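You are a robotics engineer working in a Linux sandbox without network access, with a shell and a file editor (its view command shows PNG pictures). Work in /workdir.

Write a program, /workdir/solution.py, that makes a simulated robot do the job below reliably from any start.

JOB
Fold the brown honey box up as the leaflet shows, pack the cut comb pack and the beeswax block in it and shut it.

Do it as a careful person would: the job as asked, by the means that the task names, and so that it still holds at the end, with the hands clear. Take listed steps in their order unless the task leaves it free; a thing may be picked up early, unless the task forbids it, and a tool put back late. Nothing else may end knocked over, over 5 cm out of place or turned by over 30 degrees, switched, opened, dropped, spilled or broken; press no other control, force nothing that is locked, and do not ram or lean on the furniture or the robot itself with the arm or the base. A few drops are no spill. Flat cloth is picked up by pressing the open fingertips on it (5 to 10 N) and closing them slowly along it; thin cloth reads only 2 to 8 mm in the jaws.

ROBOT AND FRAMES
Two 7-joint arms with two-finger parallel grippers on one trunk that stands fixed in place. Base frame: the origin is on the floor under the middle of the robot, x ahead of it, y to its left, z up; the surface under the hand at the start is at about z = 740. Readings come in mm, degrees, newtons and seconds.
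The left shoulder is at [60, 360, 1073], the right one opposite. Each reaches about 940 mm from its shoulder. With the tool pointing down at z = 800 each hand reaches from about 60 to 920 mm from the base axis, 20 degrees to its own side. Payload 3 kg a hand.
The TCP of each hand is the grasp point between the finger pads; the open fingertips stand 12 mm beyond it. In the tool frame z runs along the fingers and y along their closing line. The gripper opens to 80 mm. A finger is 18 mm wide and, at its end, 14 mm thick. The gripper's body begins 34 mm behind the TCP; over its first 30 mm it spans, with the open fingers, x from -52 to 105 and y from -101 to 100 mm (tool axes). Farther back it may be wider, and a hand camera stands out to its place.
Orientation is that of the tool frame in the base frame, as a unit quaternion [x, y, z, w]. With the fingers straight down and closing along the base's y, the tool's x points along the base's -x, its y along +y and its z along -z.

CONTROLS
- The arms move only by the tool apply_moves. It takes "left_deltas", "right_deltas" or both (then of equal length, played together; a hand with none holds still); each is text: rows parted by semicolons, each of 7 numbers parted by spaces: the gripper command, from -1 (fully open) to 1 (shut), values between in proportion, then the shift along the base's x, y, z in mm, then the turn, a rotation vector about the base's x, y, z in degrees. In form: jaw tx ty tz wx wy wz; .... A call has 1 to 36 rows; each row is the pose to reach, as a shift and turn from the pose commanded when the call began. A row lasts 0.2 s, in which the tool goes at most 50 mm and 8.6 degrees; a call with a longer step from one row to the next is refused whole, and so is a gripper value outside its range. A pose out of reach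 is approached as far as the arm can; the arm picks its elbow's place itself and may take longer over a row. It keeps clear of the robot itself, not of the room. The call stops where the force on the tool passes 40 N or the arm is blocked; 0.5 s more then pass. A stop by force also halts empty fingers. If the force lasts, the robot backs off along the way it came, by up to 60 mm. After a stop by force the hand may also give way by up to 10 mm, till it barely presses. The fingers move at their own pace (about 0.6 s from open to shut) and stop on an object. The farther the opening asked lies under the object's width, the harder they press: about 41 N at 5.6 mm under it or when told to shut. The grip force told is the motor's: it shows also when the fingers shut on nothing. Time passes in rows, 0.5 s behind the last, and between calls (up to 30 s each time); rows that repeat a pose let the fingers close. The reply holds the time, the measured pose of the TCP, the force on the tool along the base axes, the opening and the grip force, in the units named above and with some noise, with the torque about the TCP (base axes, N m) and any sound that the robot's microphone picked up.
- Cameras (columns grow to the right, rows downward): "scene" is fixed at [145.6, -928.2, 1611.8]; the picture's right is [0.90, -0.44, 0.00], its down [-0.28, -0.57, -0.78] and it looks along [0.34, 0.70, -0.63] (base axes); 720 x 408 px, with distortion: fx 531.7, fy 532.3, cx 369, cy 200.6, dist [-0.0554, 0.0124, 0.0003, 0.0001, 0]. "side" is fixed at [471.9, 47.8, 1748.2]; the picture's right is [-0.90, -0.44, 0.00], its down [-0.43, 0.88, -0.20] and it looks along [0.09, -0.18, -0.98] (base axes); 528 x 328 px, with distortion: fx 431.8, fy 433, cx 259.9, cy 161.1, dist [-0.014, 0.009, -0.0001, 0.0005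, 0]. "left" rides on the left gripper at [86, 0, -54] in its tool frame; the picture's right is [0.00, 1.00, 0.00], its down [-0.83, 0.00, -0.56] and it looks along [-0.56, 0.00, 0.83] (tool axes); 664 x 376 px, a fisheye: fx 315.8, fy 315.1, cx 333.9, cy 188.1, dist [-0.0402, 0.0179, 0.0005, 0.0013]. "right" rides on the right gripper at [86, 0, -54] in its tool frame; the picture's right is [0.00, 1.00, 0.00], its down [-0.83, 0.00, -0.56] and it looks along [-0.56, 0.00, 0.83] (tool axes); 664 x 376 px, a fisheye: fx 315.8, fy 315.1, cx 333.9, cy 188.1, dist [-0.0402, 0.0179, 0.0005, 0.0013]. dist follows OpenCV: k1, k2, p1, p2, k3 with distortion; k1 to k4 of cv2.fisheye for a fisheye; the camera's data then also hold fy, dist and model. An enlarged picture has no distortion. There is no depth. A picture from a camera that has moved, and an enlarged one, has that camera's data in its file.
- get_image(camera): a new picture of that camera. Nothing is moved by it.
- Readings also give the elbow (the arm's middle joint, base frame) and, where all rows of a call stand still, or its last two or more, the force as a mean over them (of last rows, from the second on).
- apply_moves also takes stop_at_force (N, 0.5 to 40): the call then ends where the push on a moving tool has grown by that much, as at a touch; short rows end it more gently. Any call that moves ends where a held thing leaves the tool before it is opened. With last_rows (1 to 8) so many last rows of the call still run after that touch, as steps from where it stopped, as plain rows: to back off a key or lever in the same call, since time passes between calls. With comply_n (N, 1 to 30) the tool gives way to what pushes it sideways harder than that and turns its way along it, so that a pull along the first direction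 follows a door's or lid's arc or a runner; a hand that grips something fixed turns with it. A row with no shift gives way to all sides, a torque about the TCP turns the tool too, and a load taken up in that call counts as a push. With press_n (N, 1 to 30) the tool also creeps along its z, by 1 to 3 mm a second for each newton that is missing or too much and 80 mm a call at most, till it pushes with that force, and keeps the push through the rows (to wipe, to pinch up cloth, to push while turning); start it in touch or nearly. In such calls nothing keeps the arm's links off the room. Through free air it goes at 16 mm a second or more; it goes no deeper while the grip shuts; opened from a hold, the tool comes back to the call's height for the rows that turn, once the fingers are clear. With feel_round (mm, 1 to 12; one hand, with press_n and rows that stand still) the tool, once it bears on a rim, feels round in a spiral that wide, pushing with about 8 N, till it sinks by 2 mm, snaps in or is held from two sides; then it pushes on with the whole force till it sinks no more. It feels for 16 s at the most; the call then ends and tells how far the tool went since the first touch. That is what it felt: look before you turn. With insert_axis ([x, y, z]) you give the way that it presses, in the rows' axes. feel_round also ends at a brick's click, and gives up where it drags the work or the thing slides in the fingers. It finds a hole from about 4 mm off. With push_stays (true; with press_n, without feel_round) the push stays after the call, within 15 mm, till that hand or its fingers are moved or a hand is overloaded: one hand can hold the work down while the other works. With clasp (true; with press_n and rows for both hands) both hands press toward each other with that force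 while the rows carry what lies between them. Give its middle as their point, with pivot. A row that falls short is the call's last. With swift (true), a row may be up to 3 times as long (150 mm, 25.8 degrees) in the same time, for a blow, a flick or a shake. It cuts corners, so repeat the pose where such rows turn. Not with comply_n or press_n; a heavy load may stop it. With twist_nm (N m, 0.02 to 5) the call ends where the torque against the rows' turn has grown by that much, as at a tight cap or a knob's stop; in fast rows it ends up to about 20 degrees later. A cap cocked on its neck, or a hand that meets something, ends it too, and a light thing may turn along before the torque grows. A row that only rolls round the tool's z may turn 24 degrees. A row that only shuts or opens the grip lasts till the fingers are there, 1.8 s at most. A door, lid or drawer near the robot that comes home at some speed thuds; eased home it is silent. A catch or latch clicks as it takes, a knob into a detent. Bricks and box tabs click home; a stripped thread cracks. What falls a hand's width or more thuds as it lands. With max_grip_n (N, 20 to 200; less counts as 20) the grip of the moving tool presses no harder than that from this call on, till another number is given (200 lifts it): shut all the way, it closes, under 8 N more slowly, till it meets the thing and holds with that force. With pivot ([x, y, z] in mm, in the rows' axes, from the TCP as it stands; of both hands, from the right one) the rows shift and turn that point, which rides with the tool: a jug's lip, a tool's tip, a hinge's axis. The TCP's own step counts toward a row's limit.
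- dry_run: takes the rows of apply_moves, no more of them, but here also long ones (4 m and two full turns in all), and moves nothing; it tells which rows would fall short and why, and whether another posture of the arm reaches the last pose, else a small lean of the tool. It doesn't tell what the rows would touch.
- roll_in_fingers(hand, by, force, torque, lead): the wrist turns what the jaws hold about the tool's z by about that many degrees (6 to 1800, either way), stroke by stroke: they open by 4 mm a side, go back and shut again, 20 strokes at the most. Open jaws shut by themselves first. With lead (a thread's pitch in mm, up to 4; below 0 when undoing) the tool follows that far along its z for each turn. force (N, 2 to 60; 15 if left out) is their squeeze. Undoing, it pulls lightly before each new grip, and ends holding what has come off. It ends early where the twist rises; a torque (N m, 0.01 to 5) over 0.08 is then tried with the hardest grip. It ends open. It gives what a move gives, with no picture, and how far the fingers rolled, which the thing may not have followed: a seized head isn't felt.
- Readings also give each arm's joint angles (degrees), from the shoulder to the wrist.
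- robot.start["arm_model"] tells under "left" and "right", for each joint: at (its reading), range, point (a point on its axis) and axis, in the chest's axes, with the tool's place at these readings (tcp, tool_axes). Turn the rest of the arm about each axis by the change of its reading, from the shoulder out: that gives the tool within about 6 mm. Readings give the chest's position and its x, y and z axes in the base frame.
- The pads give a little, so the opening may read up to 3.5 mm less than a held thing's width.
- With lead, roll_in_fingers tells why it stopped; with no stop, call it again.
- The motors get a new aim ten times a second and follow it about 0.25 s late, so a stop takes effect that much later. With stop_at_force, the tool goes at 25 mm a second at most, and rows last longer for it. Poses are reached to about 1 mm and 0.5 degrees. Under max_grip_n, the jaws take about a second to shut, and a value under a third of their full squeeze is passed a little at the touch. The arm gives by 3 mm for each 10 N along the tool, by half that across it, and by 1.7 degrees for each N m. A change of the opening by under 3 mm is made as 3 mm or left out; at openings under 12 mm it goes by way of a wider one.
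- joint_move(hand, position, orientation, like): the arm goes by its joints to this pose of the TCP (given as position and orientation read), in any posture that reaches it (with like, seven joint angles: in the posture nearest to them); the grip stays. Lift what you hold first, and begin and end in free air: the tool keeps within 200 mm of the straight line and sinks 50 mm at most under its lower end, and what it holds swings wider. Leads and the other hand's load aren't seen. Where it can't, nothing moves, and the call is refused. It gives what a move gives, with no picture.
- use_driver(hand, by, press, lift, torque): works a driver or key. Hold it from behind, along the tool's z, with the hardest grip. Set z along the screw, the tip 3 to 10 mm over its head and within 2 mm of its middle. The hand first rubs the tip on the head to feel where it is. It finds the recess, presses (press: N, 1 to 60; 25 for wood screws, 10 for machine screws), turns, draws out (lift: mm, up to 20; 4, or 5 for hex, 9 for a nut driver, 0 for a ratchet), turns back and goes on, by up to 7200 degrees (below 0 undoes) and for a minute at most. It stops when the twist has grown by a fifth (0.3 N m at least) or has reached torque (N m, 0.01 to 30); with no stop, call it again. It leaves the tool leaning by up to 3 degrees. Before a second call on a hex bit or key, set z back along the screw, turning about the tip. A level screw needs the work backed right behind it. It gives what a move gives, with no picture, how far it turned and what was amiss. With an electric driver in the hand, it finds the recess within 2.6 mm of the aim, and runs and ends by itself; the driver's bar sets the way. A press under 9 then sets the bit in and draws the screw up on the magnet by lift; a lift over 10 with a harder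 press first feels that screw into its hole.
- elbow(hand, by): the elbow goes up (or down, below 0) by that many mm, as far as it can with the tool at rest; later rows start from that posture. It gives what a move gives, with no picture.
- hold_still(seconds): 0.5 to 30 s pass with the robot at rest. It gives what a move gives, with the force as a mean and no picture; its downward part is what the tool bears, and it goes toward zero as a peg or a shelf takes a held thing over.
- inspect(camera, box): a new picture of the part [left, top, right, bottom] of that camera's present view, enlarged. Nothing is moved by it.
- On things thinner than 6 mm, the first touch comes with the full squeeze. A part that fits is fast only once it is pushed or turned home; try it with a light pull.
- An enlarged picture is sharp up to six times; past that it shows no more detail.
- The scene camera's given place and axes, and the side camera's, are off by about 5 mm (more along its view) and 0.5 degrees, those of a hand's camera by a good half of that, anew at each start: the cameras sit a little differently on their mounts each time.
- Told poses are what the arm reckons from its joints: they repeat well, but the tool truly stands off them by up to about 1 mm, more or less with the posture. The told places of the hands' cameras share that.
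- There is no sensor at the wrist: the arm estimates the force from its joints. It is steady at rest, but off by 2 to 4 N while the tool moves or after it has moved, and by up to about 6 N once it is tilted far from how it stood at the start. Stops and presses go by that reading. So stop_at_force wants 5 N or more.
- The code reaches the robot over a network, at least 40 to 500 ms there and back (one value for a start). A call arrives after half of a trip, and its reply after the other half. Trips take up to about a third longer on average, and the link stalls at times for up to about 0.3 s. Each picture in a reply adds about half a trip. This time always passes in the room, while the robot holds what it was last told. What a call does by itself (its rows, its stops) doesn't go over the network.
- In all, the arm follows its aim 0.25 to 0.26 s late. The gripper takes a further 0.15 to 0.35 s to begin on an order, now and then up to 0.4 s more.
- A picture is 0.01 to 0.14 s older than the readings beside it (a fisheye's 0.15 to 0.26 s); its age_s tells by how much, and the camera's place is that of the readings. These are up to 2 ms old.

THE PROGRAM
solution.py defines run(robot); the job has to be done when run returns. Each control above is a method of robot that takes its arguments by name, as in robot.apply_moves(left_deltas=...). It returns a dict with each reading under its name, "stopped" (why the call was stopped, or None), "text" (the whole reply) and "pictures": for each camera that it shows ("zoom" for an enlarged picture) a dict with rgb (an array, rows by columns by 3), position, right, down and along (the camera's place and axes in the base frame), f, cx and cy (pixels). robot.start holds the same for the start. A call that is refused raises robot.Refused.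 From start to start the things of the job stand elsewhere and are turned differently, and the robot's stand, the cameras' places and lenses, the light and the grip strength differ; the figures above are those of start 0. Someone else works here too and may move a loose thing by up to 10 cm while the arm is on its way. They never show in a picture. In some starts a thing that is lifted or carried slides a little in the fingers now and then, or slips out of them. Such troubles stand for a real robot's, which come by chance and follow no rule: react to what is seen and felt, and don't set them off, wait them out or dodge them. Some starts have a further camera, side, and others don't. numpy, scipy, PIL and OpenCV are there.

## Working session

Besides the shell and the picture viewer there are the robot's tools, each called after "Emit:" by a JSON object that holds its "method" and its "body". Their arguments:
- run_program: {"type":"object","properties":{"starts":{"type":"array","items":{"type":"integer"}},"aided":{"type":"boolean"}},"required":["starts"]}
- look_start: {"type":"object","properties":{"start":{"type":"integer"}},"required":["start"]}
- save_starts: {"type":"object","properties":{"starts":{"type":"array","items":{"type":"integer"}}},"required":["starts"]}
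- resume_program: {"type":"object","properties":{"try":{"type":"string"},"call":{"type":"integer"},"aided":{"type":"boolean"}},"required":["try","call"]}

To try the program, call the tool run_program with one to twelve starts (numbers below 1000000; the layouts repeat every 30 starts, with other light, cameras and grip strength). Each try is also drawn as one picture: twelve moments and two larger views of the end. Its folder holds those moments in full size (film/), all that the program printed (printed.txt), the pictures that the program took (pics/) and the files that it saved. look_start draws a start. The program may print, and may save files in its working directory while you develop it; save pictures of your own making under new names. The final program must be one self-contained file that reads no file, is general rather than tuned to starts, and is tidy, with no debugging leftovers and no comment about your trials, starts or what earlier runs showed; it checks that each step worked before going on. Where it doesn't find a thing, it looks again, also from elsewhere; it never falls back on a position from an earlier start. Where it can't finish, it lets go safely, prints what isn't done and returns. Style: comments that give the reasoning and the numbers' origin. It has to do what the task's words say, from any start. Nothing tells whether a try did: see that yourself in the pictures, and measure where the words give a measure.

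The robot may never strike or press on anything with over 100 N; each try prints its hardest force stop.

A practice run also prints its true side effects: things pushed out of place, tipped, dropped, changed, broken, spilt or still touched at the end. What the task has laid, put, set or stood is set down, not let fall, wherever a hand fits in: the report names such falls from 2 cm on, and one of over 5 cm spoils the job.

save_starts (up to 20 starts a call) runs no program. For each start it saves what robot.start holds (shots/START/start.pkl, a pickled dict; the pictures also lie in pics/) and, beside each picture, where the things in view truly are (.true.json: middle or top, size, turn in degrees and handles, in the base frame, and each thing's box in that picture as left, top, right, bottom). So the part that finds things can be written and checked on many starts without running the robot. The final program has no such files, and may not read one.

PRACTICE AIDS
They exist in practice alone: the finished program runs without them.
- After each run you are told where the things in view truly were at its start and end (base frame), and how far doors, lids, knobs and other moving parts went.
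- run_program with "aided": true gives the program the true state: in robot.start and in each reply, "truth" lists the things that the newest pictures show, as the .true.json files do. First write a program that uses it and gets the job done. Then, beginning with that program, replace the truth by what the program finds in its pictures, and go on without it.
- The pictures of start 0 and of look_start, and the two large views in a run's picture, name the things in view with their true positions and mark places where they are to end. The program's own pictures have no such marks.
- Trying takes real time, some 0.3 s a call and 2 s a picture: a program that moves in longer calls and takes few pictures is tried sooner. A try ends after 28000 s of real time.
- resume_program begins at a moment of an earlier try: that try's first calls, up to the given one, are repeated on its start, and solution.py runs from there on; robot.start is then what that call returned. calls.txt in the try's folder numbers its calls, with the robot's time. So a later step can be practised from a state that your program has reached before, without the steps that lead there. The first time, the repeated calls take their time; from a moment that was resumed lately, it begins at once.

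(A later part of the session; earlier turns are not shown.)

```bash
cd /workdir && cat src/c_job.py
```

```text
# ---------------------------------------------------------------------------------------------- seeing and checking

REST = {hand: WORLD.tip(420, 330 * OUTWARD[hand], 230, 90 * OUTWARD[hand]) for hand in HANDS}
AWAY = {hand: WORLD.tip(420, 450 * OUTWARD[hand], 230, 90 * OUTWARD[hand]) for hand in HANDS}
LENS, GAZE = np.array([86.0, 0.0, -54.0]), np.array([-0.47, 0.0, 0.88])     # tool axes; GAZE passes clear of the fingers


def easy_azimuth(hand, place):
    """The camera azimuth in the middle of the wrist's range (about 150 degrees either way) at that place."""
    return np.degrees(np.arctan2(place[1] - 360 * OUTWARD[hand], place[0] - 60)) + 135 * OUTWARD[hand]


def viewpoint(target, azimuth, distance, lean=0):
    rotation = WORLD.tool(azimuth, lean)
    return target - rotation @ (LENS + distance * GAZE), rotation, 80


class Bench:
    """The arms, their cameras and what is known about the box."""

    def __init__(self, robot):
        self.arms = Arms(robot)
        self.move, self.move_both, self.wait = self.arms.move, self.arms.move_both, self.arms.wait
        self.mounts = {hand: np.zeros(6) for hand in HANDS}
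        self.state = dict.fromkeys(PLACE + CREASES, 0.0)
        self.near = self.far = None     # x of the table's near edge, and of the nearest thing standing behind

    @property
    def box(self):
        return frame_of(self.state)

    def view(self, hand, *path):
        """Takes a picture at the end of a path; a repeated last row lets the camera come to rest."""
        if path:
            self.move(hand, *path, path[-1])
        return View(self.arms.call("get_image", camera=hand)["pictures"][hand], self.mounts[hand])

    def overview(self, x=500, y=300):
        """Both halves of the table from above."""
        self.move_both({hand: 2 * [WORLD.tip(x, y * OUTWARD[hand], 300, 90 * OUTWARD[hand], -10, 80)] for hand in HANDS})
        return [self.view(hand) for hand in HANDS]

    def search(self, what, finder):
        """Looks over the whole table, from other places too, until finder(views) gives a result."""
        for x, y in ((500, 300), (420, 220), (600, 400)):
            views = self.overview(x, y)
            found = finder(views)
            if found is not None:
                return found, views
        raise Trouble(f"the {what} is not to be seen")

    def survey(self):
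        """Finds the flat blank, calibrates both cameras on it and measures the free part of the table."""
        place, first_views = self.search("blank", find_blank)
        self.state.update(place)
        middle = self.box.point(0, MIDDLE)
        self.move_both({hand: [AWAY[hand]] for hand in HANDS})
        seen = []
        for hand, first in zip(HANDS, first_views):
            # Seen from three sides, a mount error shifts the blank three ways, which tells the two apart.
            views = [self.view(hand, viewpoint(middle, (90 + swing) * OUTWARD[hand], distance))
                     for swing, distance in ((-60, 340), (0, 280), (70, 340))] + [first]
            self.state, self.mounts[hand], agreeing = fit_box(
                views, self.state, {"x": 15, "y": 15, "yaw": 5}, self.mounts[hand])
            self.move(hand, AWAY[hand])
            if agreeing < 0.7:
                raise Trouble("the pictures of the blank do not agree with each other")
            seen += views
        x, y = np.moveaxis(TABLE_GRID.xy, -1, 0)
        green = np.max([view.sample(view.table, TABLE_GRID.xy) for view in seen], axis=0) > 0.5
        self.near = x[0, np.argmax(green[np.abs(y[:, 0]) < 400].mean(0) > 0.3)]
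        known = np.max([view.sample(view.card + view.yellow, TABLE_GRID.xy) for view in seen], axis=0) > 0.5
        foreign = cv2.morphologyEx((~green & ~known).astype(np.uint8), cv2.MORPH_OPEN, np.ones((11, 11))) > 0
        self.far = np.min(x[foreign & (x > self.near + 300) & (np.abs(y) < 330)], initial=900)

    def match(self, views, loose):
        """Updates the state from the views, trying every angle for the loose creases. False if they don't fit it."""
        middle = self.box.point(0, MIDDLE)[:2]
        grid = Grid(middle - 360, middle + 360, 2)
        layers = [view.card - view.table for view in views]
        sweep = [(name, np.arange(-4, 130, 4) - 4 * round(self.state[name] / 4)) for name in loose]
        slide = [(name, step * np.arange(-8, 9)) for step in (14, 4, 2) for name in PLACE if name != "yaw" or step < 9]
        spread = {"x": 15, "y": 15, "yaw": 5,
                  **{name: 10 if name in loose else 4 if self.state[name] > 4 else 0.5 for name in CREASES}}
        for moves in (sweep, slide + sweep + slide):    # the second round follows a box that has been moved
            state = climb(views, layers, grid, box_pieces, self.state, moves)
            state, _, agreeing = fit_box(views, state, spread)
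            if agreeing > 0.75:
                self.state = state
                return True
        return False

    def look(self, hand, *loose, at=None):
        """Measures the box from the waypoint at, or from where the hand is; failing that, from higher up."""
        if self.match([self.view(hand, *([at] if at else []))], loose):
            return
        self.withdraw()
        self.search("box", lambda views: self.match(views, loose) or None)
        self.move_both({each: [REST[each]] for each in HANDS})

    def look_over(self, hand, y, *loose):
        """Measures the box from straight above its middle line, where the tops of all walls show against the table."""
        self.look(hand, *loose, at=viewpoint(self.box.point(0, y), self.box.yaw + 90 * OUTWARD[hand], 300, -12))

    def withdraw(self):
        """Eases the fingers, draws both hands out along their own axes and takes them to rest."""
        for hand in HANDS:
            position, rotation = self.arms.pose(hand)
            gap = self.arms.gap(hand)
            here = position, rotation, min(80, gap + 8) if gap > 1 else 0
            if position[2] < TABLE + 170:
                self.move(hand, here, shifted(here, -15 * rotation[:, 2]), shifted(here, -70 * rotation[:, 2]),
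                          mm=6, max_grip_n=200)
                self.move(hand, shifted(self.arms.aim[hand], 80 * UP))
        self.move_both({hand: [REST[hand]] for hand in HANDS})

    def repeat(self, goal, done, act, recheck, tries=3):
        """Acts until done() holds. An attempt that is cut short is followed by a retreat and by recheck()."""
        for _ in range(tries):
            if done():
                return
            try:
                act()
            except Trouble as trouble:
                print(f"{goal}: {trouble}")
                self.withdraw()
                recheck()
        if not done():
            raise Trouble(f"no success with {goal}")

    def hold_down(self, y):
        """The left fingertips pin the lid to the table with about 25 N. They land slowly, as the table is hard."""
        self.move("left", *(self.box.tip(0, y, z, 90, gap=80) for z in (60, 6)))
        self.move("left", self.box.tip(0, y, CARD - 28 * GIVE, 90), mm=1.3)

    def lift_off(self, hand, height=60):
        self.move(hand, shifted(self.arms.aim[hand], height * UP))


# ---------------------------------------------------------------------------------------------- moving the goods

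PARK_Y = -400       # the goods wait here, beyond the right hand's lowest moves and short of the table's end
GRIP_Z = 9.0        # fingertip height when gripping the goods: clear of the blank, 8 to 11 mm of pad on their sides


class Porter(Bench):
    """Finds, grips, carries and sets down the comb pack and the wax block."""

    def locate(self, name):
        return self.search(name, lambda views: find_block(name, views))[0]

    def grasp(self, hand, name, place):
        """Grips one of the goods last seen at place, following it if it is moved meanwhile."""
        width, height = GOODS[name][1:]
        for _ in range(5):
            easy = easy_azimuth(hand, place.origin)
            place = Frame(*place.origin[:2], easy + wrap(place.yaw - easy, 180))
            above = np.linalg.norm(self.arms.pose(hand)[0][:2] - place.origin[:2]) < 30
            path = [place.tip(0, 0, z, 0, gap=80) for z in ([height + 12] if above else [130, height + 12])]
            found = find_block(name, [self.view(hand, *path)]) or find_block(name, [self.view(hand, place.tip(0, 0, 200, 0))])
            if found is None:
                break
            place, last = Frame(*found.origin[:2], place.yaw + wrap(found.yaw - place.yaw, 180)), place
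            if np.linalg.norm(place.origin - last.origin) > 12 or abs(place.yaw - last.yaw) > 10:
                continue
            self.move(hand, place.tip(0, 0, height + 8, 0))
            self.move(hand, place.tip(0, 0, GRIP_Z, 0), mm=2, stop_at_force=10)
            self.move(hand, place.tip(0, 0, GRIP_Z, 0, gap=0), max_grip_n=20)
            if abs(self.arms.gap(hand) - width) < 4:
                return place
            self.move(hand, place.tip(0, 0, GRIP_Z, 0, gap=80), place.tip(0, 0, GRIP_Z, 0), place.tip(0, 0, 60, 0))
        raise Trouble(f"no grip on the {name}")

    def carry(self, hand, name, *path, mm=30):
        self.move(hand, *path, mm=mm)
        if self.arms.gap(hand) < GOODS[name][1] - 6:
            raise Trouble(f"the {name} has slipped out")

    def bring(self, hand, name, place, to, yaw=None):
        """Carries one of the goods to a spot on the table, low enough for a slip to do no harm."""
        self.move_both({each: [AWAY[each]] for each in HANDS if each != hand})
        place = self.grasp(hand, name, place)
        goal = Frame(*to, place.yaw if yaw is None else yaw)
        halfway = Frame(to[0], max(to[1], PARK_Y + 110), goal.yaw)    # enters the parking row square, past the neighbour
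        self.carry(hand, name, *(frame.tip(0, 0, GRIP_Z + 12, 0) for frame in (place, halfway, goal)),
                   goal.tip(0, 0, GRIP_Z + 5, 0))
        self.move(hand, goal.tip(0, 0, GRIP_Z, 0), mm=1.5)
        self.move(hand, goal.tip(0, 0, GRIP_Z, 0, gap=80), max_grip_n=200)
        return find_block(name, [self.view(hand, goal.tip(0, 0, 130, 0))])

    def handover_spot(self, others):
        """A free spot on the table that both hands reach well."""
        x, y = np.moveaxis(TABLE_GRID.xy, -1, 0)
        taken = TABLE_GRID.paint([piece[:, :2] for piece in box_pieces(self.state) + others])
        room = cv2.distanceTransform(1 - taken, cv2.DIST_L2, 5) * TABLE_GRID.cell
        room = np.min([room, x - self.near - 20, self.far - 70 - x, np.full(x.shape, 60)], axis=0)
        reach = np.hypot(x - 60, np.abs(y) + 360)
        return TABLE_GRID.xy.reshape(-1, 2)[np.argmax(room - np.abs(reach - 520) / 20)]

    def park(self, name, x):
        """Puts one of the goods on the right, from where the right hand can later pack it without passing the lid."""
        place = self.locate(name)
        within_reach = False

        def act():
            nonlocal place, within_reach
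            if within_reach or place.origin[1] < 60:
                place = self.bring("right", name, place, (x, PARK_Y), -90) or self.locate(name)
            else:
                place = self.bring("left", name, place, self.handover_spot([])) or self.locate(name)
                within_reach = True

        def recheck():
            nonlocal place, within_reach
            place, within_reach = self.locate(name), False

        self.repeat(f"setting the {name} aside", lambda: np.linalg.norm(place.origin[:2] - [x, PARK_Y]) < 25,
                    act, recheck, tries=6)
        return place
```

```bash
cd /workdir && cat src/d_fold.py
```

```text
# ---------------------------------------------------------------------------------------------- folding

def spring_back(angle):
    """Where a crease comes to rest after it was held at an angle for some seconds (measured on this card)."""
    return 0.6 * (angle - 14) + 5


class Crease:
    """A crease lying on the table, and the hand poses that curl the panel beyond it up.

    No finger gets under flat card. So the inner finger pins the card some way back from the crease, the outer
    pad grips the panel's cut edge by friction, and the hand rolls about the inner finger while it closes."""

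    def __init__(self, box, x, y, outward, azimuth, width):
        self.hinge, self.outward, self.width = box.point(x, y), box.vector(*outward), width
        self.upright = box.tool(azimuth)

    def tips(self, out, z, gap):
        """Upright hand with the outer pad that far out from the crease."""
        return self.hinge + (out - gap / 2) * self.outward + (z + TIP) * UP, self.upright, gap

    def pose(self, roll, gap, back, z, asked=None):
        """Hand rolled about the inner fingertip's outer edge, which stands back from the crease at height z."""
        rolled = turn(np.cross(self.outward, UP), roll)
        pivot = self.hinge - back * self.outward + z * UP
        return (pivot + rolled @ ((FINGER + gap / 2) * self.outward + TIP * UP), rolled @ self.upright,
                gap if asked is None else asked)

    def gap_at(self, angle, roll, back):
        """The opening at which the outer pad just touches the panel's edge."""
        return np.dot([self.width, CARD / 2], cs(angle - roll)) + back * cs(roll)[0] - FINGER

    def curl(self, first, last, back, most_roll):
        """(angle, roll, gap) along a stroke. The edge keeps its spot on the pad until the roll reaches its limit,
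        then slides up it; once the panel has passed the finger's direction, the fingertip pushes on its face."""
        spot = max(self.width * cs(first)[1] - 1, 0)
        for angle in steps(first, last, 3):
            if angle > 90 + most_roll:
                cos, sin = cs(angle)
                radius = back * cs(most_roll)[1]
                x, z = back + radius * cos + CARD / 2 * sin, radius * sin - CARD / 2 * (cos + 1)
                yield angle, np.degrees(np.arctan2(z, x)), np.hypot(x, z) - FINGER
            else:
                roll = most_roll if angle >= 100 else min(most_roll, brentq(
                    lambda r: self.width * cs(angle - r)[1] - back * cs(r)[1] - spot, -20, 60))
                yield angle, roll, self.gap_at(angle, roll, back)


PIN_Z = -8.0    # aimed height of the pinning finger: 11 mm under the card's top, which gives 20 to 25 N


class Folder(Porter):
    """The folds of the leaflet."""

    def bite(self, hand, crease, angle, back):
        """Pins the card and squeezes the panel's edge. Returns the opening asked, the true back and the roll."""
        gap = crease.gap_at(angle, 0, back)
        wide = min(80, gap + 8)
        # Rolled a little, so that the outer tip stands lower than the inner one and reaches down past the edge.
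        roll = -np.degrees(1.45 / wide) if angle < 3 else -0.5

        def pose(z, asked=None):
            return crease.pose(roll, wide, back + (wide - gap) / 2, z, asked)

        self.move(hand, pose(50), pose(7))
        self.move(hand, pose(0.3), mm=1.2)
        for squeeze in (6, 10, 14):     # the fingers close while they barely press, or they would not slide
            self.move(hand, pose(0.3, gap - squeeze))
            if self.arms.grip(hand) > 2.5:
                break
        self.move(hand, pose(PIN_Z, gap - squeeze), mm=2)
        asked = min(gap - squeeze - 3.1, self.arms.gap(hand) - 5.5)     # the jaws ignore steps under 3 mm
        self.move(hand, pose(PIN_Z, asked))
        # The outer pad now lies on the edge, which gives the crease's place better than any picture.
        closed = self.arms.gap(hand) - gap
        crease.hinge = crease.hinge + closed / 2 * crease.outward
        return asked, back + closed, roll

    def stroke(self, hand, crease, angle, last, back, most_roll, hold=3):
        """Curls a panel from its present angle up to last, holds it there and lets it spring back."""
        if angle < 60:
            asked, back, first_roll = self.bite(hand, crease, angle, back)
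        else:   # a standing panel is simply pushed over
            self.move(hand, crease.pose(0, 70, back, 70), *(crease.pose(20, 62, back, z) for z in (20, 6)))
            self.move(hand, crease.pose(20, 62, back, -5), mm=1.5)
            asked, first_roll, angle = 62, 0, min(angle, 80)
        path = list(crease.curl(angle, last, back, most_roll))
        forth = []
        for reached, roll, gap in path:
            wanted = gap - np.interp(reached, [40, 90], [5.5, 1.5])     # less squeeze once the edge has to slide
            z = PIN_Z - np.interp(roll, [0, 6], [0, 1.5]) + np.interp(reached, [30, 60], [0, 2.5])
            forth.append(crease.pose(roll + first_roll * np.clip(1 - roll / 5, 0, 1), gap, back, z,
                                     asked if reached < 25 and wanted > asked - 2 else min(asked, wanted)))
        self.move(hand, *forth)
        self.wait(hold)
        # Back the same way: a panel let go while bent would shove the whole card along.
        returning = [step for step in path[::-2] if step[0] > spring_back(last) - 12]
        _, roll, gap = returning[-1]
        self.move(hand, *(crease.pose(r, g, back, -5, g + 1) for _, r, g in returning),
                  *(crease.pose(roll, gap + 4, back, z) for z in (-2, 1, 4, 8, 20)))
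        self.move(hand, crease.pose(roll, gap + 10, back, 45, min(80, gap + 10)), crease.tips(40, 110, 80))

    # Step 2: the sides.

    def side_crease(self, sign, azimuth):
        return Crease(self.box, sign * HALF_X, 0, (sign, 0), azimuth, WALL)

    def lift_side(self, sign, azimuth=-90):
        """Curls a side up far enough (33 degrees) for the fingers to close on it."""
        name = SIDE_NAMES[sign] + " side"

        def recheck():
            self.look("right", name, at=self.side_crease(sign, azimuth).tips(40, 110, 80))

        def act():
            # From flat the pad holds only the edge's lowest millimetres, so a short stroke comes first.
            last, back = (32, 30) if self.state[name] < 5 else (70, 44)
            self.stroke("right", self.side_crease(sign, azimuth), self.state[name], last, back, 31, 0.5 if last < 40 else 3)
            self.state[name] = spring_back(last)
            self.look("right", name)

        recheck()
        self.repeat(f"lifting the {name}", lambda: self.state[name] > 33, act, recheck, tries=6)

    def clamp_side(self, sign, azimuth):
        """Shuts the fingers on a raised side, just above the bottom, which sets it upright and makes it a handle."""
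        crease = self.side_crease(sign, azimuth)
        self.move("right", crease.tips(42, 60, 80), crease.tips(42, 9, 80))
        self.move("right", crease.tips(42, 3.8, 80), mm=1.5)
        self.move("right", *2 * [crease.tips(2, 3.8, 0)], max_grip_n=20)
        if not 1.5 < self.arms.gap("right") < 6:
            raise Trouble("the side is not between the fingers")

    def bring_blank(self, work):
        """Raises one side and slides the blank by it to the work place, lid to the left."""
        sign = min((1, -1), key=lambda s: self.box.point(s * HALF_X, 0) @ [1, 0.3, 0])    # away from the leaflet
        name = SIDE_NAMES[sign] + " side"

        def grip_azimuth():
            # A turn beyond the wrist's range begins with the hand the other way round and takes two grips.
            return -90 if -125 < wrap(self.box.yaw) < 105 else 90 - 360 * (wrap(self.box.yaw) > 0)

        def act():
            azimuth = grip_azimuth()
            self.lift_side(sign, azimuth)
            self.clamp_side(sign, azimuth)
            yaw, middle = wrap(self.box.yaw), self.box.point(0, MIDDLE)[:2]
            last_yaw = 0 if azimuth == -90 else yaw - 75 * np.sign(yaw)
            end = work.point(0, MIDDLE)[:2]
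            swing_x = min(end[0], self.far - SWEEP - 25) if abs(yaw) > 10 else end[0]
            stations = [(min(swing_x, middle[0]), middle[1], yaw), (swing_x, end[1], yaw),
                        *((swing_x, end[1], angle) for angle in steps(yaw, last_yaw, 6))]
            path = []
            for x, y, angle in stations + [(*end, 0)] * (last_yaw == 0):
                place = Frame(*Frame(x, y, angle).point(0, -MIDDLE)[:2], angle)
                path.append(place.tip(sign * (HALF_X + 2), 0, 4.5, azimuth))
            self.move("right", *path, mm=25)
            self.move("right", shifted(path[-1], 0, gap=80), max_grip_n=200)
            self.state.update({"x": place.origin[0], "y": place.origin[1], "yaw": last_yaw, name: spring_back(90)})
            self.look("right", name, at=shifted(path[-1], 150 * UP))

        self.move("left", AWAY["left"])
        self.repeat("bringing the blank to the work place",
                    lambda: np.linalg.norm(self.box.origin - work.origin) < 15 and abs(wrap(self.box.yaw)) < 5,
                    act, lambda: self.look_over("right", 0, name), tries=4)
        return sign

    def fold_side(self, sign):
        """Bends a side far over the bottom, so that it springs back to upright."""
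        name = SIDE_NAMES[sign] + " side"
        last = 160

        def act():
            nonlocal last
            if self.state[name] < 45:
                self.lift_side(sign)
                self.clamp_side(sign, -90)
                self.move("right", self.side_crease(sign, -90).tips(42, 3.8, 80), max_grip_n=200)
                self.state[name] = spring_back(90)
                self.look("right", name, at=self.side_crease(sign, -90).tips(40, 110, 80))
            crease = self.side_crease(sign, -90)

            def pushing(angle):     # the fingertip on the side's outer face, 35 mm from the crease
                cos, sin = cs(angle)
                return crease.tips(35 * cos + CARD / 2 * sin, 35 * sin + CARD / 2 * (1 - cos), 60)

            self.hold_down(130)
            self.move("right", crease.tips(42, 60, 60), crease.tips(42, 12, 60))
            self.move("right", *(crease.tips(out, z, 60) for out, z in ((28, 20), (15, 29), (2, 35))),
                      *map(pushing, steps(90, last, 4)), mm=5)
            self.wait(5)
            self.move("right", *map(pushing, steps(last, 85, 10)), crease.tips(20, 35, 60), crease.tips(20, 70, 60), mm=8)
            self.lift_off("left")
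            self.move("left", REST["left"])
            self.state[name] = spring_back(last)
            self.look_over("right", 10, name)
            last = min(172, last + (90 - self.state[name]) / 0.6)

        self.repeat(f"folding the {name}", lambda: self.state[name] > 85, act, lambda: self.look_over("right", 10, name))

    # Step 3: the ears.

    def lift_front_edge(self):
        """Raises the far end of the front wall for a finger to get under; once the ears are in, the hand has no room."""
        def recheck():
            self.look_over("right", -40, "inner wall")

        def act():
            crease = Crease(self.box, 0, ROLL_Y, (0, -1), -180, 45)
            self.move("right", crease.tips(40, 110, 80))
            angle = self.state["inner wall"]
            self.stroke("right", crease, angle if angle > 5 else 0, 58, 38, 31)
            self.state["inner wall"] = spring_back(58)
            recheck()

        self.repeat("lifting the front edge", lambda: self.state["inner wall"] > 20, act, recheck, tries=4)

    def fold_ears(self, end):
        """Sweeps both ears of one end (-1 front, 1 back) inwards with the shut fingers, to 145 degrees."""
        length, names = (56, "front ear") if end < 0 else (49, "back ear")
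        names = {sign: f"{side} {names}" for sign, side in SIDE_NAMES.items()}

        def act():
            box = self.box
            self.hold_down(130 if end < 0 else 222)
            for sign, name in names.items():
                if self.state[name] > 65:
                    continue

                def at(x, y, z=16):
                    return box.tip(sign * x, end * y, z, -90, gap=0)

                def pushing(angle):
                    # The fingers' inner corner leads up to square, their outer corner after that.
                    cos, sin = cs(angle)
                    radius = length - np.interp(angle, [0, 60, 90, 91, 120], [14, 12, 12, 28, 16])
                    x = np.interp(angle, [0, 90, 150], [82, 80, 83]) - radius * sin + CARD / 2 * cos
                    return at(x + (20 if angle <= 90 else -20), EAR_Y + radius * cos + CARD / 2 * sin + 9.5)

                self.move("right", at(116, EAR_Y + length - 4.5, 65), at(116, EAR_Y + length - 4.5), mm=25)
                self.move("right", *map(pushing, (0, 15, 30, 45, 60, 75, 90, 91, 105, 120, 132, 145)), mm=5)
                self.wait(4)
                clear = shifted(pushing(145), box.vector(-sign * 22, end * 6))
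                self.move("right", clear, shifted(clear, 49 * UP), mm=10)
                self.state[name] = spring_back(145)
            self.lift_off("left")
            self.move("left", REST["left"])
            recheck()

        def recheck():
            self.look_over("right", 10, *names.values())

        self.repeat("folding the ears in", lambda: min(self.state[name] for name in names.values()) > 65, act, recheck)

    # Steps 4 and 5: the double front wall.

    def raise_front(self):
        """Gets under the front edge with the shut fingers and sweeps the wall up and its end over the ears."""
        box = self.box

        def pushing(y, z, lean):
            return box.tip(0, y, z, -90, lean, 0, corner=-1)

        self.move("right", pushing(-170, 90, 10), pushing(-170, 12, 14), mm=25)
        self.move("left", *(box.tip(0, 42, z, 90, 12, 50) for z in (80, 12)), mm=25)
        self.move("left", box.tip(0, 42, -4, 90, 12), mm=1.3)
        self.move("right", *(pushing(*step) for step in (
            (-155, 10, 14), (-143, 16, 14), (-130, 30, 16), (-112, 48, 20), (-90, 58, 22), (-62, 63, 22),
            (-42, 62, 22), (-28, 55, 20), (-20, 46, 18))), mm=5)
        self.wait(6)
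        self.move("right", pushing(-35, 70, 20), pushing(-80, 90, 20), pushing(-120, 100, 10), mm=8)
        self.lift_off("left", 85)
        self.move("left", REST["left"])
        self.state.update({"front wall": 60, "wall top": 26, "inner wall": 28})

    def lock_front(self):
        """Rolls the inner wall down between the fingers and presses its tabs into the slots. True if both click."""
        box = self.box

        def pinch(y, z, tilt, gap, asked=None, lean=0):
            # y and z place the lower edge of the pad inside the box; tilt leans the hand back over the outer one.
            rotation = turn(box.vector(1, 0), tilt) @ box.tool(-180, lean)
            middle = box.point(0, *([y, z] - gap / 2 * cs(tilt)))
            return middle - TIP * rotation[:, 2], rotation, gap if asked is None else asked

        self.move("right", pinch(-110, 130, 0, 40))
        self.hold_down(160)
        self.move("right", pinch(-105, 66, 30, 40))
        self.move("right", *(pinch(*step) for step in ((-70, 68, 30, 40), (-50, 68, 30, 40), (-35, 66, 30, 40))), mm=4)
        for step in ((-27, 61, 28, 40), (-24, 51, 22, 40), (-24, 42, 17, 40), (-25, 33, 13, 40), (-30, 25, 8, 34),
                     (-36, 19, 5, 28), (-45, 14, 2, 19), (-50, 17, 0, 13, 12)):
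            self.move("right", pinch(*step), mm=3)
        # Leaning sideways brings the palm onto the wall's top, while the pads keep the tabs over their slots.
        self.move("right", pinch(-50, 17, 0, 13, 12, -20), deg=4)
        for z in (12, 10, 8, 6):
            self.move("right", pinch(-50, z, 0, 13, 12, -20), mm=1)
            if self.arms.push("right") > 12:
                break
        position, rotation, _ = pinch(-53.3, z, 0, 9.5, lean=-20)
        heard = self.move("right", (position, rotation, 0), max_grip_n=20)
        for step in range(1, 7):
            heard += self.move("right", (position - 0.5 * step * UP, turn(box.vector(0, 1), 2 * step) @ rotation, 0), deg=1)
            if self.arms.push("right") > 27:
                break
        heard += self.move("right", shifted(self.arms.aim["right"], 0, gap=20), max_grip_n=200)
        heard += self.move("right", pinch(-43, 25, 0, 30, lean=-30), pinch(-43, 90, 0, 30), mm=10)
        self.lift_off("left")
        self.move("left", REST["left"])
        self.state.update({"front wall": 90, "wall top": 82, "inner wall": 98})
        return heard.count("click") >= 2

    def fold_front(self):
        clicked = False

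        def recheck():
            self.look_over("right", -20, "front wall")

        def act():
            nonlocal clicked
            if self.state["front wall"] < 40:
                self.raise_front()
            else:
                clicked = self.lock_front()
            recheck()
            if self.state["front wall"] < 80 and self.state["wall top"] > 60:   # the wall has unrolled again
                self.state.update({"wall top": 30, "inner wall": 65})
                recheck()

        self.repeat("locking the front wall", lambda: clicked and self.state["front wall"] > 84, act, recheck, tries=5)

    # Step 7: the lid's wings and flap.

    def fold_lid_part(self, name, goal, least):
        """Creases a wing or the flap, with the lid lying on the table, so that it comes to rest near goal."""
        last = (goal - 5) / 0.6 + (10 if name != "flap" else 11)

        def crease():
            if name == "flap":
                return Crease(self.box, 0, FLAP_Y, (0, 1), 180, 34)
            sign = 1 if name == "right wing" else -1
            return Crease(self.box, sign * WING_X, 172, (sign, 0), 90, 35)

        def recheck():
            self.look_over("left", 130, name)

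        def act():
            nonlocal last
            angle = self.state[name]
            self.move("left", crease().tips(40, 110, 80))
            if angle < 12:
                self.stroke("left", crease(), angle if angle > 5 else 0, 42, 34, 30, 0.5)
                self.state[name] = spring_back(42)
                self.look("left", name)
                return
            # On the wings the hand stays close and flat, or its body would push the other wing down.
            self.stroke("left", crease(), angle, last, *((52, 30) if name == "flap" else (46, 26)), hold=4)
            self.state[name] = goal
            recheck()
            last = min(164, last + max(goal - self.state[name], 0) / 0.6)

        recheck()
        self.repeat(f"folding the {name}", lambda: self.state[name] > least, act, recheck, tries=6)
```

```bash
cd /workdir && cat src/e_shut.py; cat dev/log.py
```

```text
# ---------------------------------------------------------------------------------------------- lid and packing

class Packer(Folder):
    """Raises the lid, packs the goods and shuts the box."""

    def front_hold(self, z):
        """The right fingertips over the front wall, the hand leaning well away from the lid's path."""
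        return self.box.tip(0, -58, z, -90, 44, 40, corner=1)

    def hold_front(self):
        self.move("right", self.front_hold(100), self.front_hold(51))
        self.move("right", self.front_hold(41), mm=1.3)

    def behind_lid(self, y, z, lean):
        return self.box.tip(0, y, z, 90, lean, 0, corner=-1)

    def pushing_lid(self, angle):
        """The shut left fingers on the lid's outside, with the lid at that angle to the table (180 is shut).

        The back wall is the softer crease and takes four fifths of the turn until it meets the ears."""
        lean = np.interp(angle, [20, 45, 100, 150], [25, 35, 30, 40])
        hinge = [HALF_Y, CARD / 2] + WALL * cs(min(90, 0.82 * angle))
        outside = cs(angle - 90)
        if angle < 90 - lean:   # the lid's far edge rides on the fingers' back
            tip = hinge + LID * cs(angle) - np.interp(angle, [15, 45], [22, 38]) * cs(90 - lean)
        else:                   # past square to the fingers, their other edge is the one that touches
            tip = hinge + np.interp(angle, [55, 110], [75, 70]) * cs(angle)
            tip += outside * 2 * CORNER * max(cs(angle + lean - 180)[1] * (angle > 180 - lean), 0)
        return self.behind_lid(*(tip + CARD / 2 * outside), lean)

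    def start_back_wall(self):
        """Lifts the lid by a wing, as one stiff piece with the back wall, so that the lower crease gives first."""
        box = self.box

        def handle(angle, height=17, gap=None):
            raised = turn(box.vector(1, 0), angle)
            rotation = raised @ box.tool(90, 28)
            tips = box.point(0, HALF_Y, CARD / 2) + raised @ box.vector(WING_X, WALL + 62, height)
            return tips - TIP * rotation[:, 2], rotation, gap

        self.move("left", handle(0, 90, 30))
        self.hold_front()
        self.move("left", handle(0), mm=8)
        self.move("left", handle(0, gap=0), max_grip_n=40)
        self.move("left", *map(handle, steps(0, 48, 3)))    # any higher and the arms would meet
        self.wait(1)
        self.move("left", *map(handle, steps(48, 18, 4)))
        self.move("left", handle(18, gap=25), max_grip_n=200)
        self.move("left", handle(18, 70), mm=8)
        self.move("left", self.behind_lid(290, 150, 20))
        self.move("right", self.front_hold(100), mm=15)
        self.state["back wall"] = 17

    def stand_back_wall(self):
        """Pushes the lid up from behind until the back wall stands against the ears; it springs back to half way."""
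        self.move("left", self.behind_lid(290, 100, 20))
        self.hold_front()
        self.move("left", self.behind_lid(255, 18, 24), self.pushing_lid(15), mm=10)
        self.move("left", *map(self.pushing_lid, (30, 45, 55, 65, 80, 95, 110)), mm=4)
        self.wait(1)
        self.move("left", *map(self.pushing_lid, (95, 80, 65, 55, 45)), self.behind_lid(240, 80, 25),
                  self.behind_lid(290, 150, 20), mm=10)
        self.move("right", self.front_hold(100), mm=15)
        self.state.update({"back wall": 44, "lid": 6})

    def fold_back_wall(self):
        def recheck():
            self.move("left", REST["left"])
            self.look_over("right", 50, "back wall")

        def act():
            if self.state["back wall"] < 12:
                self.start_back_wall()
            else:
                self.stand_back_wall()
            recheck()

        self.repeat("raising the back wall", lambda: self.state["back wall"] > 35, act, recheck, tries=4)

    def in_box(self, name):
        """Where one of the goods lies in the box, as X, Y and turn from along Y; None if it is not there."""
        box = self.box
        view = self.view("right", viewpoint(box.point(0, 10), box.yaw - 90, 260, -20))
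        self.match([view], [])
        place = find_block(name, [view], CARD)
        if place is None or np.any(np.abs(self.box.local(place.origin)[:2]) > [HALF_X, HALF_Y]):
            return None
        return (*self.box.local(place.origin)[:2], wrap(place.yaw - self.box.yaw - 90, 180))

    def put_in(self, name, place, x, z):
        """Takes one of the goods over the front wall and lets go at X = x with the fingertips at height z."""
        place = self.grasp("right", name, place)
        box = self.box
        low, high = GRIP_Z + 12, GRIP_Z + 52
        self.carry("right", name, place.tip(0, 0, low, 0), place.tip(-110, 0, low, 0), box.tip(x, -150, low, -90))
        self.carry("right", name, box.tip(x, -125, high, -90), box.tip(x, 4, high, -90), mm=25)
        self.carry("right", name, box.tip(x, 4, z + 5, -90), mm=6)
        self.move("right", box.tip(x, 4, z, -90), mm=1.5)
        self.move("right", box.tip(x, 4, z, -90, gap=self.arms.gap("right") + 4), max_grip_n=200)
        self.move("right", box.tip(x, 4, 60, -90), mm=6)

    def pack(self, name, place, x, z):
        lying = None

        def act():
            nonlocal lying
            self.put_in(name, place, x, z)
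            recheck()

        def recheck():
            nonlocal lying, place
            lying = self.in_box(name)
            if lying is None:
                place = self.locate(name)
                self.move("left", REST["left"])

        self.repeat(f"packing the {name}", lambda: lying is not None, act, recheck, tries=4)
        return lying

    def pack_goods(self, places):
        """Both lie lengthwise along Y. The walls leave the fingers no room to set the comb down far to the side,
        so it is pushed there; the wax is let go with the fingertips just over the comb, 12 mm above the bottom."""
        self.pack("comb pack", places["comb pack"], -15, GRIP_Z + CARD + 0.5)

        def pushing(x, z):
            return self.box.tip(x, 4, z, -90, gap=0)

        self.move("right", pushing(38, 90), pushing(38, 60))
        self.move("right", pushing(38, 12), mm=8)
        self.move("right", pushing(4, 12), mm=3)
        self.move("right", pushing(12, 14), pushing(12, 100), mm=15)
        self.in_box("comb pack")
        self.pack("wax block", places["wax block"], 21, CARD + GOODS["comb pack"][2] + 1)

    def close_lid(self):
        """Step 8. The left hand swings the lid over while the right one bends the flap in behind the front wall."""
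        def guiding(y, z, lean=30):
            return self.box.tip(0, y, z, -90, lean, 40, corner=-1)

        def tucking(lid, flap, radius=25):
            # The fingertips' edge on the flap's outside, never so low that the fingers meet the front wall.
            y, z = [HALF_Y, CARD / 2 + WALL] + LID * cs(lid) + radius * cs(lid + flap) + CARD / 2 * cs(lid + flap - 90)
            return guiding(y, max(z, 54.5))

        self.move("left", self.behind_lid(290, 150, 25))
        self.hold_front()
        self.move("left", self.behind_lid(240, 80, 25), self.pushing_lid(45), mm=15)
        self.move("left", *map(self.pushing_lid, (60, 75, 90, 105, 120, 135, 145)), mm=4)
        self.move("right", self.front_hold(50), guiding(-85, 64, 44), guiding(-85, 85), mm=4)
        self.move("left", self.pushing_lid(153), mm=2)
        self.state.update({"back wall": 88, "lid": 65})
        self.match([self.view("right")], [])
        self.move("right", *(tucking(153, flap) for flap in (55, 75, 90, 106)), mm=2)
        down = ((157, 25), (161, 25), (164, 21), (167, 16))
        self.move_both({"left": [self.pushing_lid(lid) for lid, _ in down],
                        "right": [tucking(lid, 104, radius) for lid, radius in down]}, mm=1.5)
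        self.move("right", guiding(-80, 58), mm=3)
        for lid in (172, 176, 179, 182, 185):
            self.move("left", self.pushing_lid(lid), mm=2)
            if self.arms.push("left") > 18:
                break
        self.wait(10)   # lets the lid's creases set
        self.move("left", shifted(self.arms.aim["left"], 10 * UP), mm=2)
        self.move_both({"left": [shifted(self.arms.aim["left"], self.box.vector(0, 40, 60))], "right": [guiding(-110, 110)]}, mm=15)
        self.state.update({"back wall": 88, "lid": 92, "flap": 87})

    def shut(self):
        def recheck():
            self.move("left", AWAY["left"])
            self.look("right", "lid", "back wall", at=viewpoint(self.box.point(0, 0, 20), self.box.yaw - 170, 260, 15))

        def act():
            self.close_lid()
            self.wait(5)
            recheck()

        self.repeat("shutting the lid", lambda: self.state["back wall"] + self.state["lid"] > 175, act, recheck)


def run(robot):
    job = Packer(robot)
    places = {}

    def set_up():
        job.survey()
        # The hands need 165 mm of table before the box's middle and 205 mm of air behind it.
        work = Frame(min(max(470, job.near + 165), job.far - 205), -45, 0)
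        for name, offset in (("wax block", 65), ("comb pack", -65)):
            places[name] = job.park(name, work.origin[0] + offset)
        places["first side"] = job.bring_blank(work)

    def fold_sides():
        job.fold_side(places["first side"])
        job.fold_side(-places["first side"])

    def fold_ears():
        job.lift_front_edge()
        job.fold_ears(-1)
        job.fold_ears(1)

    def crease_lid():
        job.move("right", REST["right"])
        for name, goal, least in (("right wing", 92, 86), ("left wing", 92, 86), ("right wing", 92, 86), ("flap", 73, 64)):
            job.fold_lid_part(name, goal, least)

    plan = [("clear the work place", set_up), ("fold the sides up", fold_sides), ("fold the ears in", fold_ears),
            ("roll and lock the front wall", job.fold_front), ("crease the wings and the flap", crease_lid),
            ("raise the back wall", job.fold_back_wall), ("pack the goods", lambda: job.pack_goods(places)),
            ("shut the lid", job.shut)]
    try:
        while plan:
            plan[0][1]()
            plan.pop(0)
        print("The box is folded, packed and shut.")
    except Trouble as trouble:
        print(f"Stopped: {trouble}. Not done: {', '.join(name for name, _ in plan)}.")
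    try:
        job.withdraw()
    except Trouble as trouble:
        print(f"The hands could not be drawn clear: {trouble}.")

# ---------------------------------------------------------------- development only
import traceback, pickle
np.set_printoptions(precision=1, suppress=True, linewidth=200)
TRUTH = {}
def note_truth(r):
    t = r.get('truth')
    if t:
        for x in (t['things'] if isinstance(t, dict) else t):
            TRUTH[x['name'].replace('brown honey box ', '') if x['name'] != 'lid' else 'jar lid'] = dict(x, t=id(t))
def true_frame(name='brown honey box'):
    t = TRUTH[name]; c = np.array(t['centre'], float); yaw = t['yaw']
    l, w = TRUTH.get('lid'), TRUTH.get('back wall')
    if name == 'brown honey box' and l and w and l['t'] == t['t'] and abs(l['now']) < 3 and abs(w['now']) < 3:
        d = np.array(l['centre']) - c; yaw += np.clip(wrap(np.degrees(np.arctan2(-d[0], d[1])) - yaw), -.5, .5)
    return Frame(c[0], c[1], yaw)
def log(*a): open('log.txt', 'a').write(' '.join(str(x) for x in a) + '\n')
_call = Arms.call; _old = {}
def call(s, control, **k):
    r = _call(s, control, **k); note_truth(r); s.n = getattr(s, 'n', 0) + 1
    st = [f for f in traceback.extract_stack() if f.filename.endswith('solution.py') and f.name not in ('call', 'send', 'move', 'move_both', '<genexpr>', '<lambda>', 'wait')][-1]
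    out = '%3d %6.1f %s:%d ' % (s.n, s.readings['time_s'], st.name, st.lineno)
    B = WORLD
    if 'brown honey box' in TRUTH:
        t = TRUTH['brown honey box']; B = true_frame(); out += 'box %.0f %.0f %.0f y%.1f t%.0f ' % (*t['centre'], B.yaw, t['tilt'])
    elif getattr(s, 'job', None) is not None and getattr(s.job, 'box', None) is not None: B = s.job.box
    for h in HANDS:
        if h + '_deltas' in k:
            p, R = s.pose(h); g = s.gap(h); a = B.local(p + R @ [0, -g / 2, TIP]); c = B.local(p + R @ [0, g / 2, TIP]); F = B.axes.T @ r[h + '_force']
            out += '%s(%.1f %.1f %.1f)(%.1f %.1f %.1f) g%.1f f%.1f F(%.0f %.0f %.0f) ' % (h[0].upper(), *a, *c, g, s.grip(h), *F)
    if control != 'apply_moves': out += control + ' '
    for n, v in TRUTH.items():
        if 'now' in v and _old.get(n, 0) != round(v['now']): _old[n] = round(v['now']); out += '%s=%d ' % (''.join(w[0] for w in n.split()), _old[n])
    if r.get('stopped'): out += 'STOP ' + r['stopped'][:90]
    for l in r['text'].split('\n'):
        if 'heard' in l or 'out of reach' in l: out += ' ' + l[:150]
    log(out)
    if control == 'get_image' and r.get('truth'): pickle.dump((s.n, k['camera'], s.readings['time_s'], dict(TRUTH), [s.pose(h) for h in HANDS]), open('truth.pkl', 'ab'))
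    return r
Arms.call = call
TN = {n: n.replace('wing', 'lid wing').replace('flap', 'lid flap') for n in CREASES}
def errs(s):
    out = 'SEE %.1f %.1f y%.1f ' % tuple(s.state[k] for k in PLACE)
    if 'brown honey box' in TRUTH:
        B = true_frame(); out += 'err(%.1f %.1f %.1f) ' % (*B.local(s.box.origin)[:2], wrap(s.box.yaw - B.yaw))
    return out + ' '.join('%s=%.0f/%s' % (''.join(w[0] for w in TN[n].split()), s.state[n], '%.0f' % TRUTH[TN[n]]['now'] if TN[n] in TRUTH else '?') for n in CREASES if abs(s.state[n]) > 2 or abs(TRUTH.get(TN[n], {}).get('now', 0)) > 2)
_fit = fit_box; AG = []
def fit_box(*a, **k):
    r = _fit(*a, **k); AG.append('%.2f' % r[2]); return r
_match = Bench.match
def match(s, views, loose):
    AG.clear(); before = dict(s.state); r = _match(s, views, loose); log('   ', errs(s), 'ag', *AG, r)
    pickle.dump((s.arms.n, before, loose, dict(s.state), s.mounts, len(views)), open('looks.pkl', 'ab')); return r
Bench.match = match
_survey = Bench.survey
def survey(s):
    s.arms.job = s; note_truth(s.arms.robot.start); _survey(s); log('   ', errs(s), 'ag', *AG, s.mounts, 'near far', s.near, s.far)
Bench.survey = survey
_find = find_block
def find_block(name, views, floor=0.0):
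    F = _find(name, views, floor); t = TRUTH.get({'comb pack': 'cut comb pack', 'wax block': 'beeswax block'}[name])
    log('    FIND', name, F and (F.origin[:2], round(F.yaw)), *(('err', F.origin[:2] - t['centre'][:2], round(wrap(F.yaw - t['yaw'], 180), 1)) if F and t else ())); return F
_run = run
def run(robot):
    try: _run(robot)
    except Exception as e: print('ERR', repr(e)[:200], [f.lineno for f in traceback.extract_tb(e.__traceback__)])
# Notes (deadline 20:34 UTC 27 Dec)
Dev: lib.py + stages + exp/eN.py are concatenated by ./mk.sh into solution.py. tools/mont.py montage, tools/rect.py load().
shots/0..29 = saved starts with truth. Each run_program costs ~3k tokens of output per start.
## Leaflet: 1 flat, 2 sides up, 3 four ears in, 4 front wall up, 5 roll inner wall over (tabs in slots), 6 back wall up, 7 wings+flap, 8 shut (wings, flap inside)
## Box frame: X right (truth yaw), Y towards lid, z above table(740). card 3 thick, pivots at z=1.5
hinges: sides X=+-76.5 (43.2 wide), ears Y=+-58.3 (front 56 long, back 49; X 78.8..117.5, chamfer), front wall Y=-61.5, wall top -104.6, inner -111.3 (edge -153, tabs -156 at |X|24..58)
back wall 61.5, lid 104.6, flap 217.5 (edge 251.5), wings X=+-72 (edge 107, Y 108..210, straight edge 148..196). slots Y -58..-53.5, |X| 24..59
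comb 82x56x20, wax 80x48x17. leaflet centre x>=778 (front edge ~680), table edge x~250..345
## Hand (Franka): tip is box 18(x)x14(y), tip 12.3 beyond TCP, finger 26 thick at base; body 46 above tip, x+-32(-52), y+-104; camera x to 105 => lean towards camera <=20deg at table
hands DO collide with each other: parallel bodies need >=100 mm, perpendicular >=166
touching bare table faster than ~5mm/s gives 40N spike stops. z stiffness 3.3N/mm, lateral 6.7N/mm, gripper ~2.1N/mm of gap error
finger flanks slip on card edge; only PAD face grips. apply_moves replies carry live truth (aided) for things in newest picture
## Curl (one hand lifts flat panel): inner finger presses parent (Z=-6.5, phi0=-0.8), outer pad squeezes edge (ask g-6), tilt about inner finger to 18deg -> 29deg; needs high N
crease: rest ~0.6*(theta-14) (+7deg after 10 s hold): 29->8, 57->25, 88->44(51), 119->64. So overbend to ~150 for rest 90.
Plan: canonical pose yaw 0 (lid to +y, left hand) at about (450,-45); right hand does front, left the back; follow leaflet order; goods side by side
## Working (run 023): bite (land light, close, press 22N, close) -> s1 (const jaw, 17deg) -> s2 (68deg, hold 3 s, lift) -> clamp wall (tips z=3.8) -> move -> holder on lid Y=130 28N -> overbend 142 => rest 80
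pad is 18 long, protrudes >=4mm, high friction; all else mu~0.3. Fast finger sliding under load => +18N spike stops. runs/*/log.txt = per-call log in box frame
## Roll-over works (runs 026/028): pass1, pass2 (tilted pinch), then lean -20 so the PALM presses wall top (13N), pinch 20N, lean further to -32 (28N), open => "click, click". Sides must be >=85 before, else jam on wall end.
resume 028_start5 call 162 = tray locked
```

```bash
cd /workdir && python3 - <<'E'
import re
p='src/d_fold.py'; s=open(p).read()
s=s.replace("""            path = []
            for x, y, angle in stations + [(*end, 0)] * (last_yaw == 0):
""","""            if last_yaw == 0:
                stations.append((*end, 0))
            path = []
            for x, y, angle in stations:
""")
open(p,'w').write(s)
E
./mkd; cat dev/smoke.py dev/mock.py; for n in 13 8; do timeout 500 python3 dev/smoke.py $n 2>&1 | tail -5; done
```

```text
import sys,os,runpy,numpy as np
sys.path.insert(0,'/workdir/dev'); from mock import Robot
os.makedirs('/tmp/mock',exist_ok=True); os.chdir('/tmp/mock'); open('log.txt','w')
G={'__name__':'x'}; exec(compile(open('/workdir/solution.py').read(),'solution.py','exec'),G)
Frame,Arms,Bench=G['Frame'],G['Arms'],G['Bench']
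r=Robot(int(sys.argv[1]) if len(sys.argv)>1 else 5); T={t['name']:t for t in r.truth}
W={'comb pack':Frame(*T['cut comb pack']['centre'][:2],T['cut comb pack']['yaw']),'wax block':Frame(*T['beeswax block']['centre'][:2],T['beeswax block']['yaw'])}
held={}; am=r.apply_moves; job=[]
def apply_moves(**k):
    o=am(**k); o['text']='heard: click, click'
    for h in('left','right'):
        p=np.array(o[h+'_position']); g=o[h+'_finger_gap']; o[h+'_finger_force']=5
        if h in held:
            W[held[h]]=Frame(*p[:2],-90)
            if g>40: del held[h]
        for n,F in W.items():
            if g<1 and np.linalg.norm(F.origin[:2]-p[:2])<5 and p[2]<775 and 'max_grip_n' in k: held[h]=n
        if h in held: o[h+'_finger_gap']=G['GOODS'][held[h]][1]
        elif g<1: o[h+'_finger_gap']=3 if k.get('max_grip_n')==20 else 0
    return o
r.apply_moves=apply_moves
G['find_block']=lambda n,v,floor=0:W[n]
b=T['brown honey box']; G['find_blank']=lambda v:dict(x=b['centre'][0],y=b['centre'][1],yaw=b['yaw'])
G['fit_box']=lambda v,s,sp,m=None:(s,m,1.0); G['climb']=lambda v,l,g,p,s,m:s
G['run'](r); print('time',r.st['time_s'],'calls',len(open('log.txt').readlines()))
import pickle,json,glob,sys,numpy as np,runpy,os
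from scipy.spatial.transform import Rotation as Rot
class Robot:
    class Refused(Exception): pass
    def __init__(s,n):
        s.start=pickle.load(open(f'/workdir/shots/{n}/start.pkl','rb')); s.st={k:v for k,v in s.start.items() if k!='pictures'}
        s.truth=[t for f in glob.glob(f'/workdir/shots/{n}/pics/*.true.json') for t in json.load(open(f))['things']]; s.start['truth']=s.truth; s.n=0
    def apply_moves(s,**k):
        for h in('left','right'):
            if h+'_deltas' in k:
                rows=np.array([[float(v) for v in r.split()] for r in k[h+'_deltas'].split(';')]); assert len(rows)<=36
                d=np.diff(np.vstack([np.zeros(7),rows]),axis=0); assert np.linalg.norm(d[:,1:4],axis=1).max()<50
                r=rows[-1]; s.st[h+'_position']=list(np.array(s.st[h+'_position'])+r[1:4]); s.st[h+'_orientation']=list((Rot.from_rotvec(r[4:],degrees=True)*Rot.from_quat(s.st[h+'_orientation'])).as_quat()); s.st[h+'_finger_gap']=(1-r[0])*40
        s.st['time_s']+=0.2*len(rows)+.7
        return dict(s.st,text='',truth=s.truth)
    def hold_still(s,seconds): s.st['time_s']+=seconds; return dict(s.st,text='')
    def get_image(s,camera): return dict(pictures={camera:s.start['pictures'][camera]},text='',stopped=None,truth=s.truth)
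if __name__=='__main__':
    os.makedirs('/tmp/mock',exist_ok=True); os.chdir('/tmp/mock'); runpy.run_path('/workdir/solution.py')['run'](Robot(int(sys.argv[1])))
The box is folded, packed and shut.
time 776.5000000000001 calls 425
The box is folded, packed and shut.
time 774.1000000000003 calls 425
```

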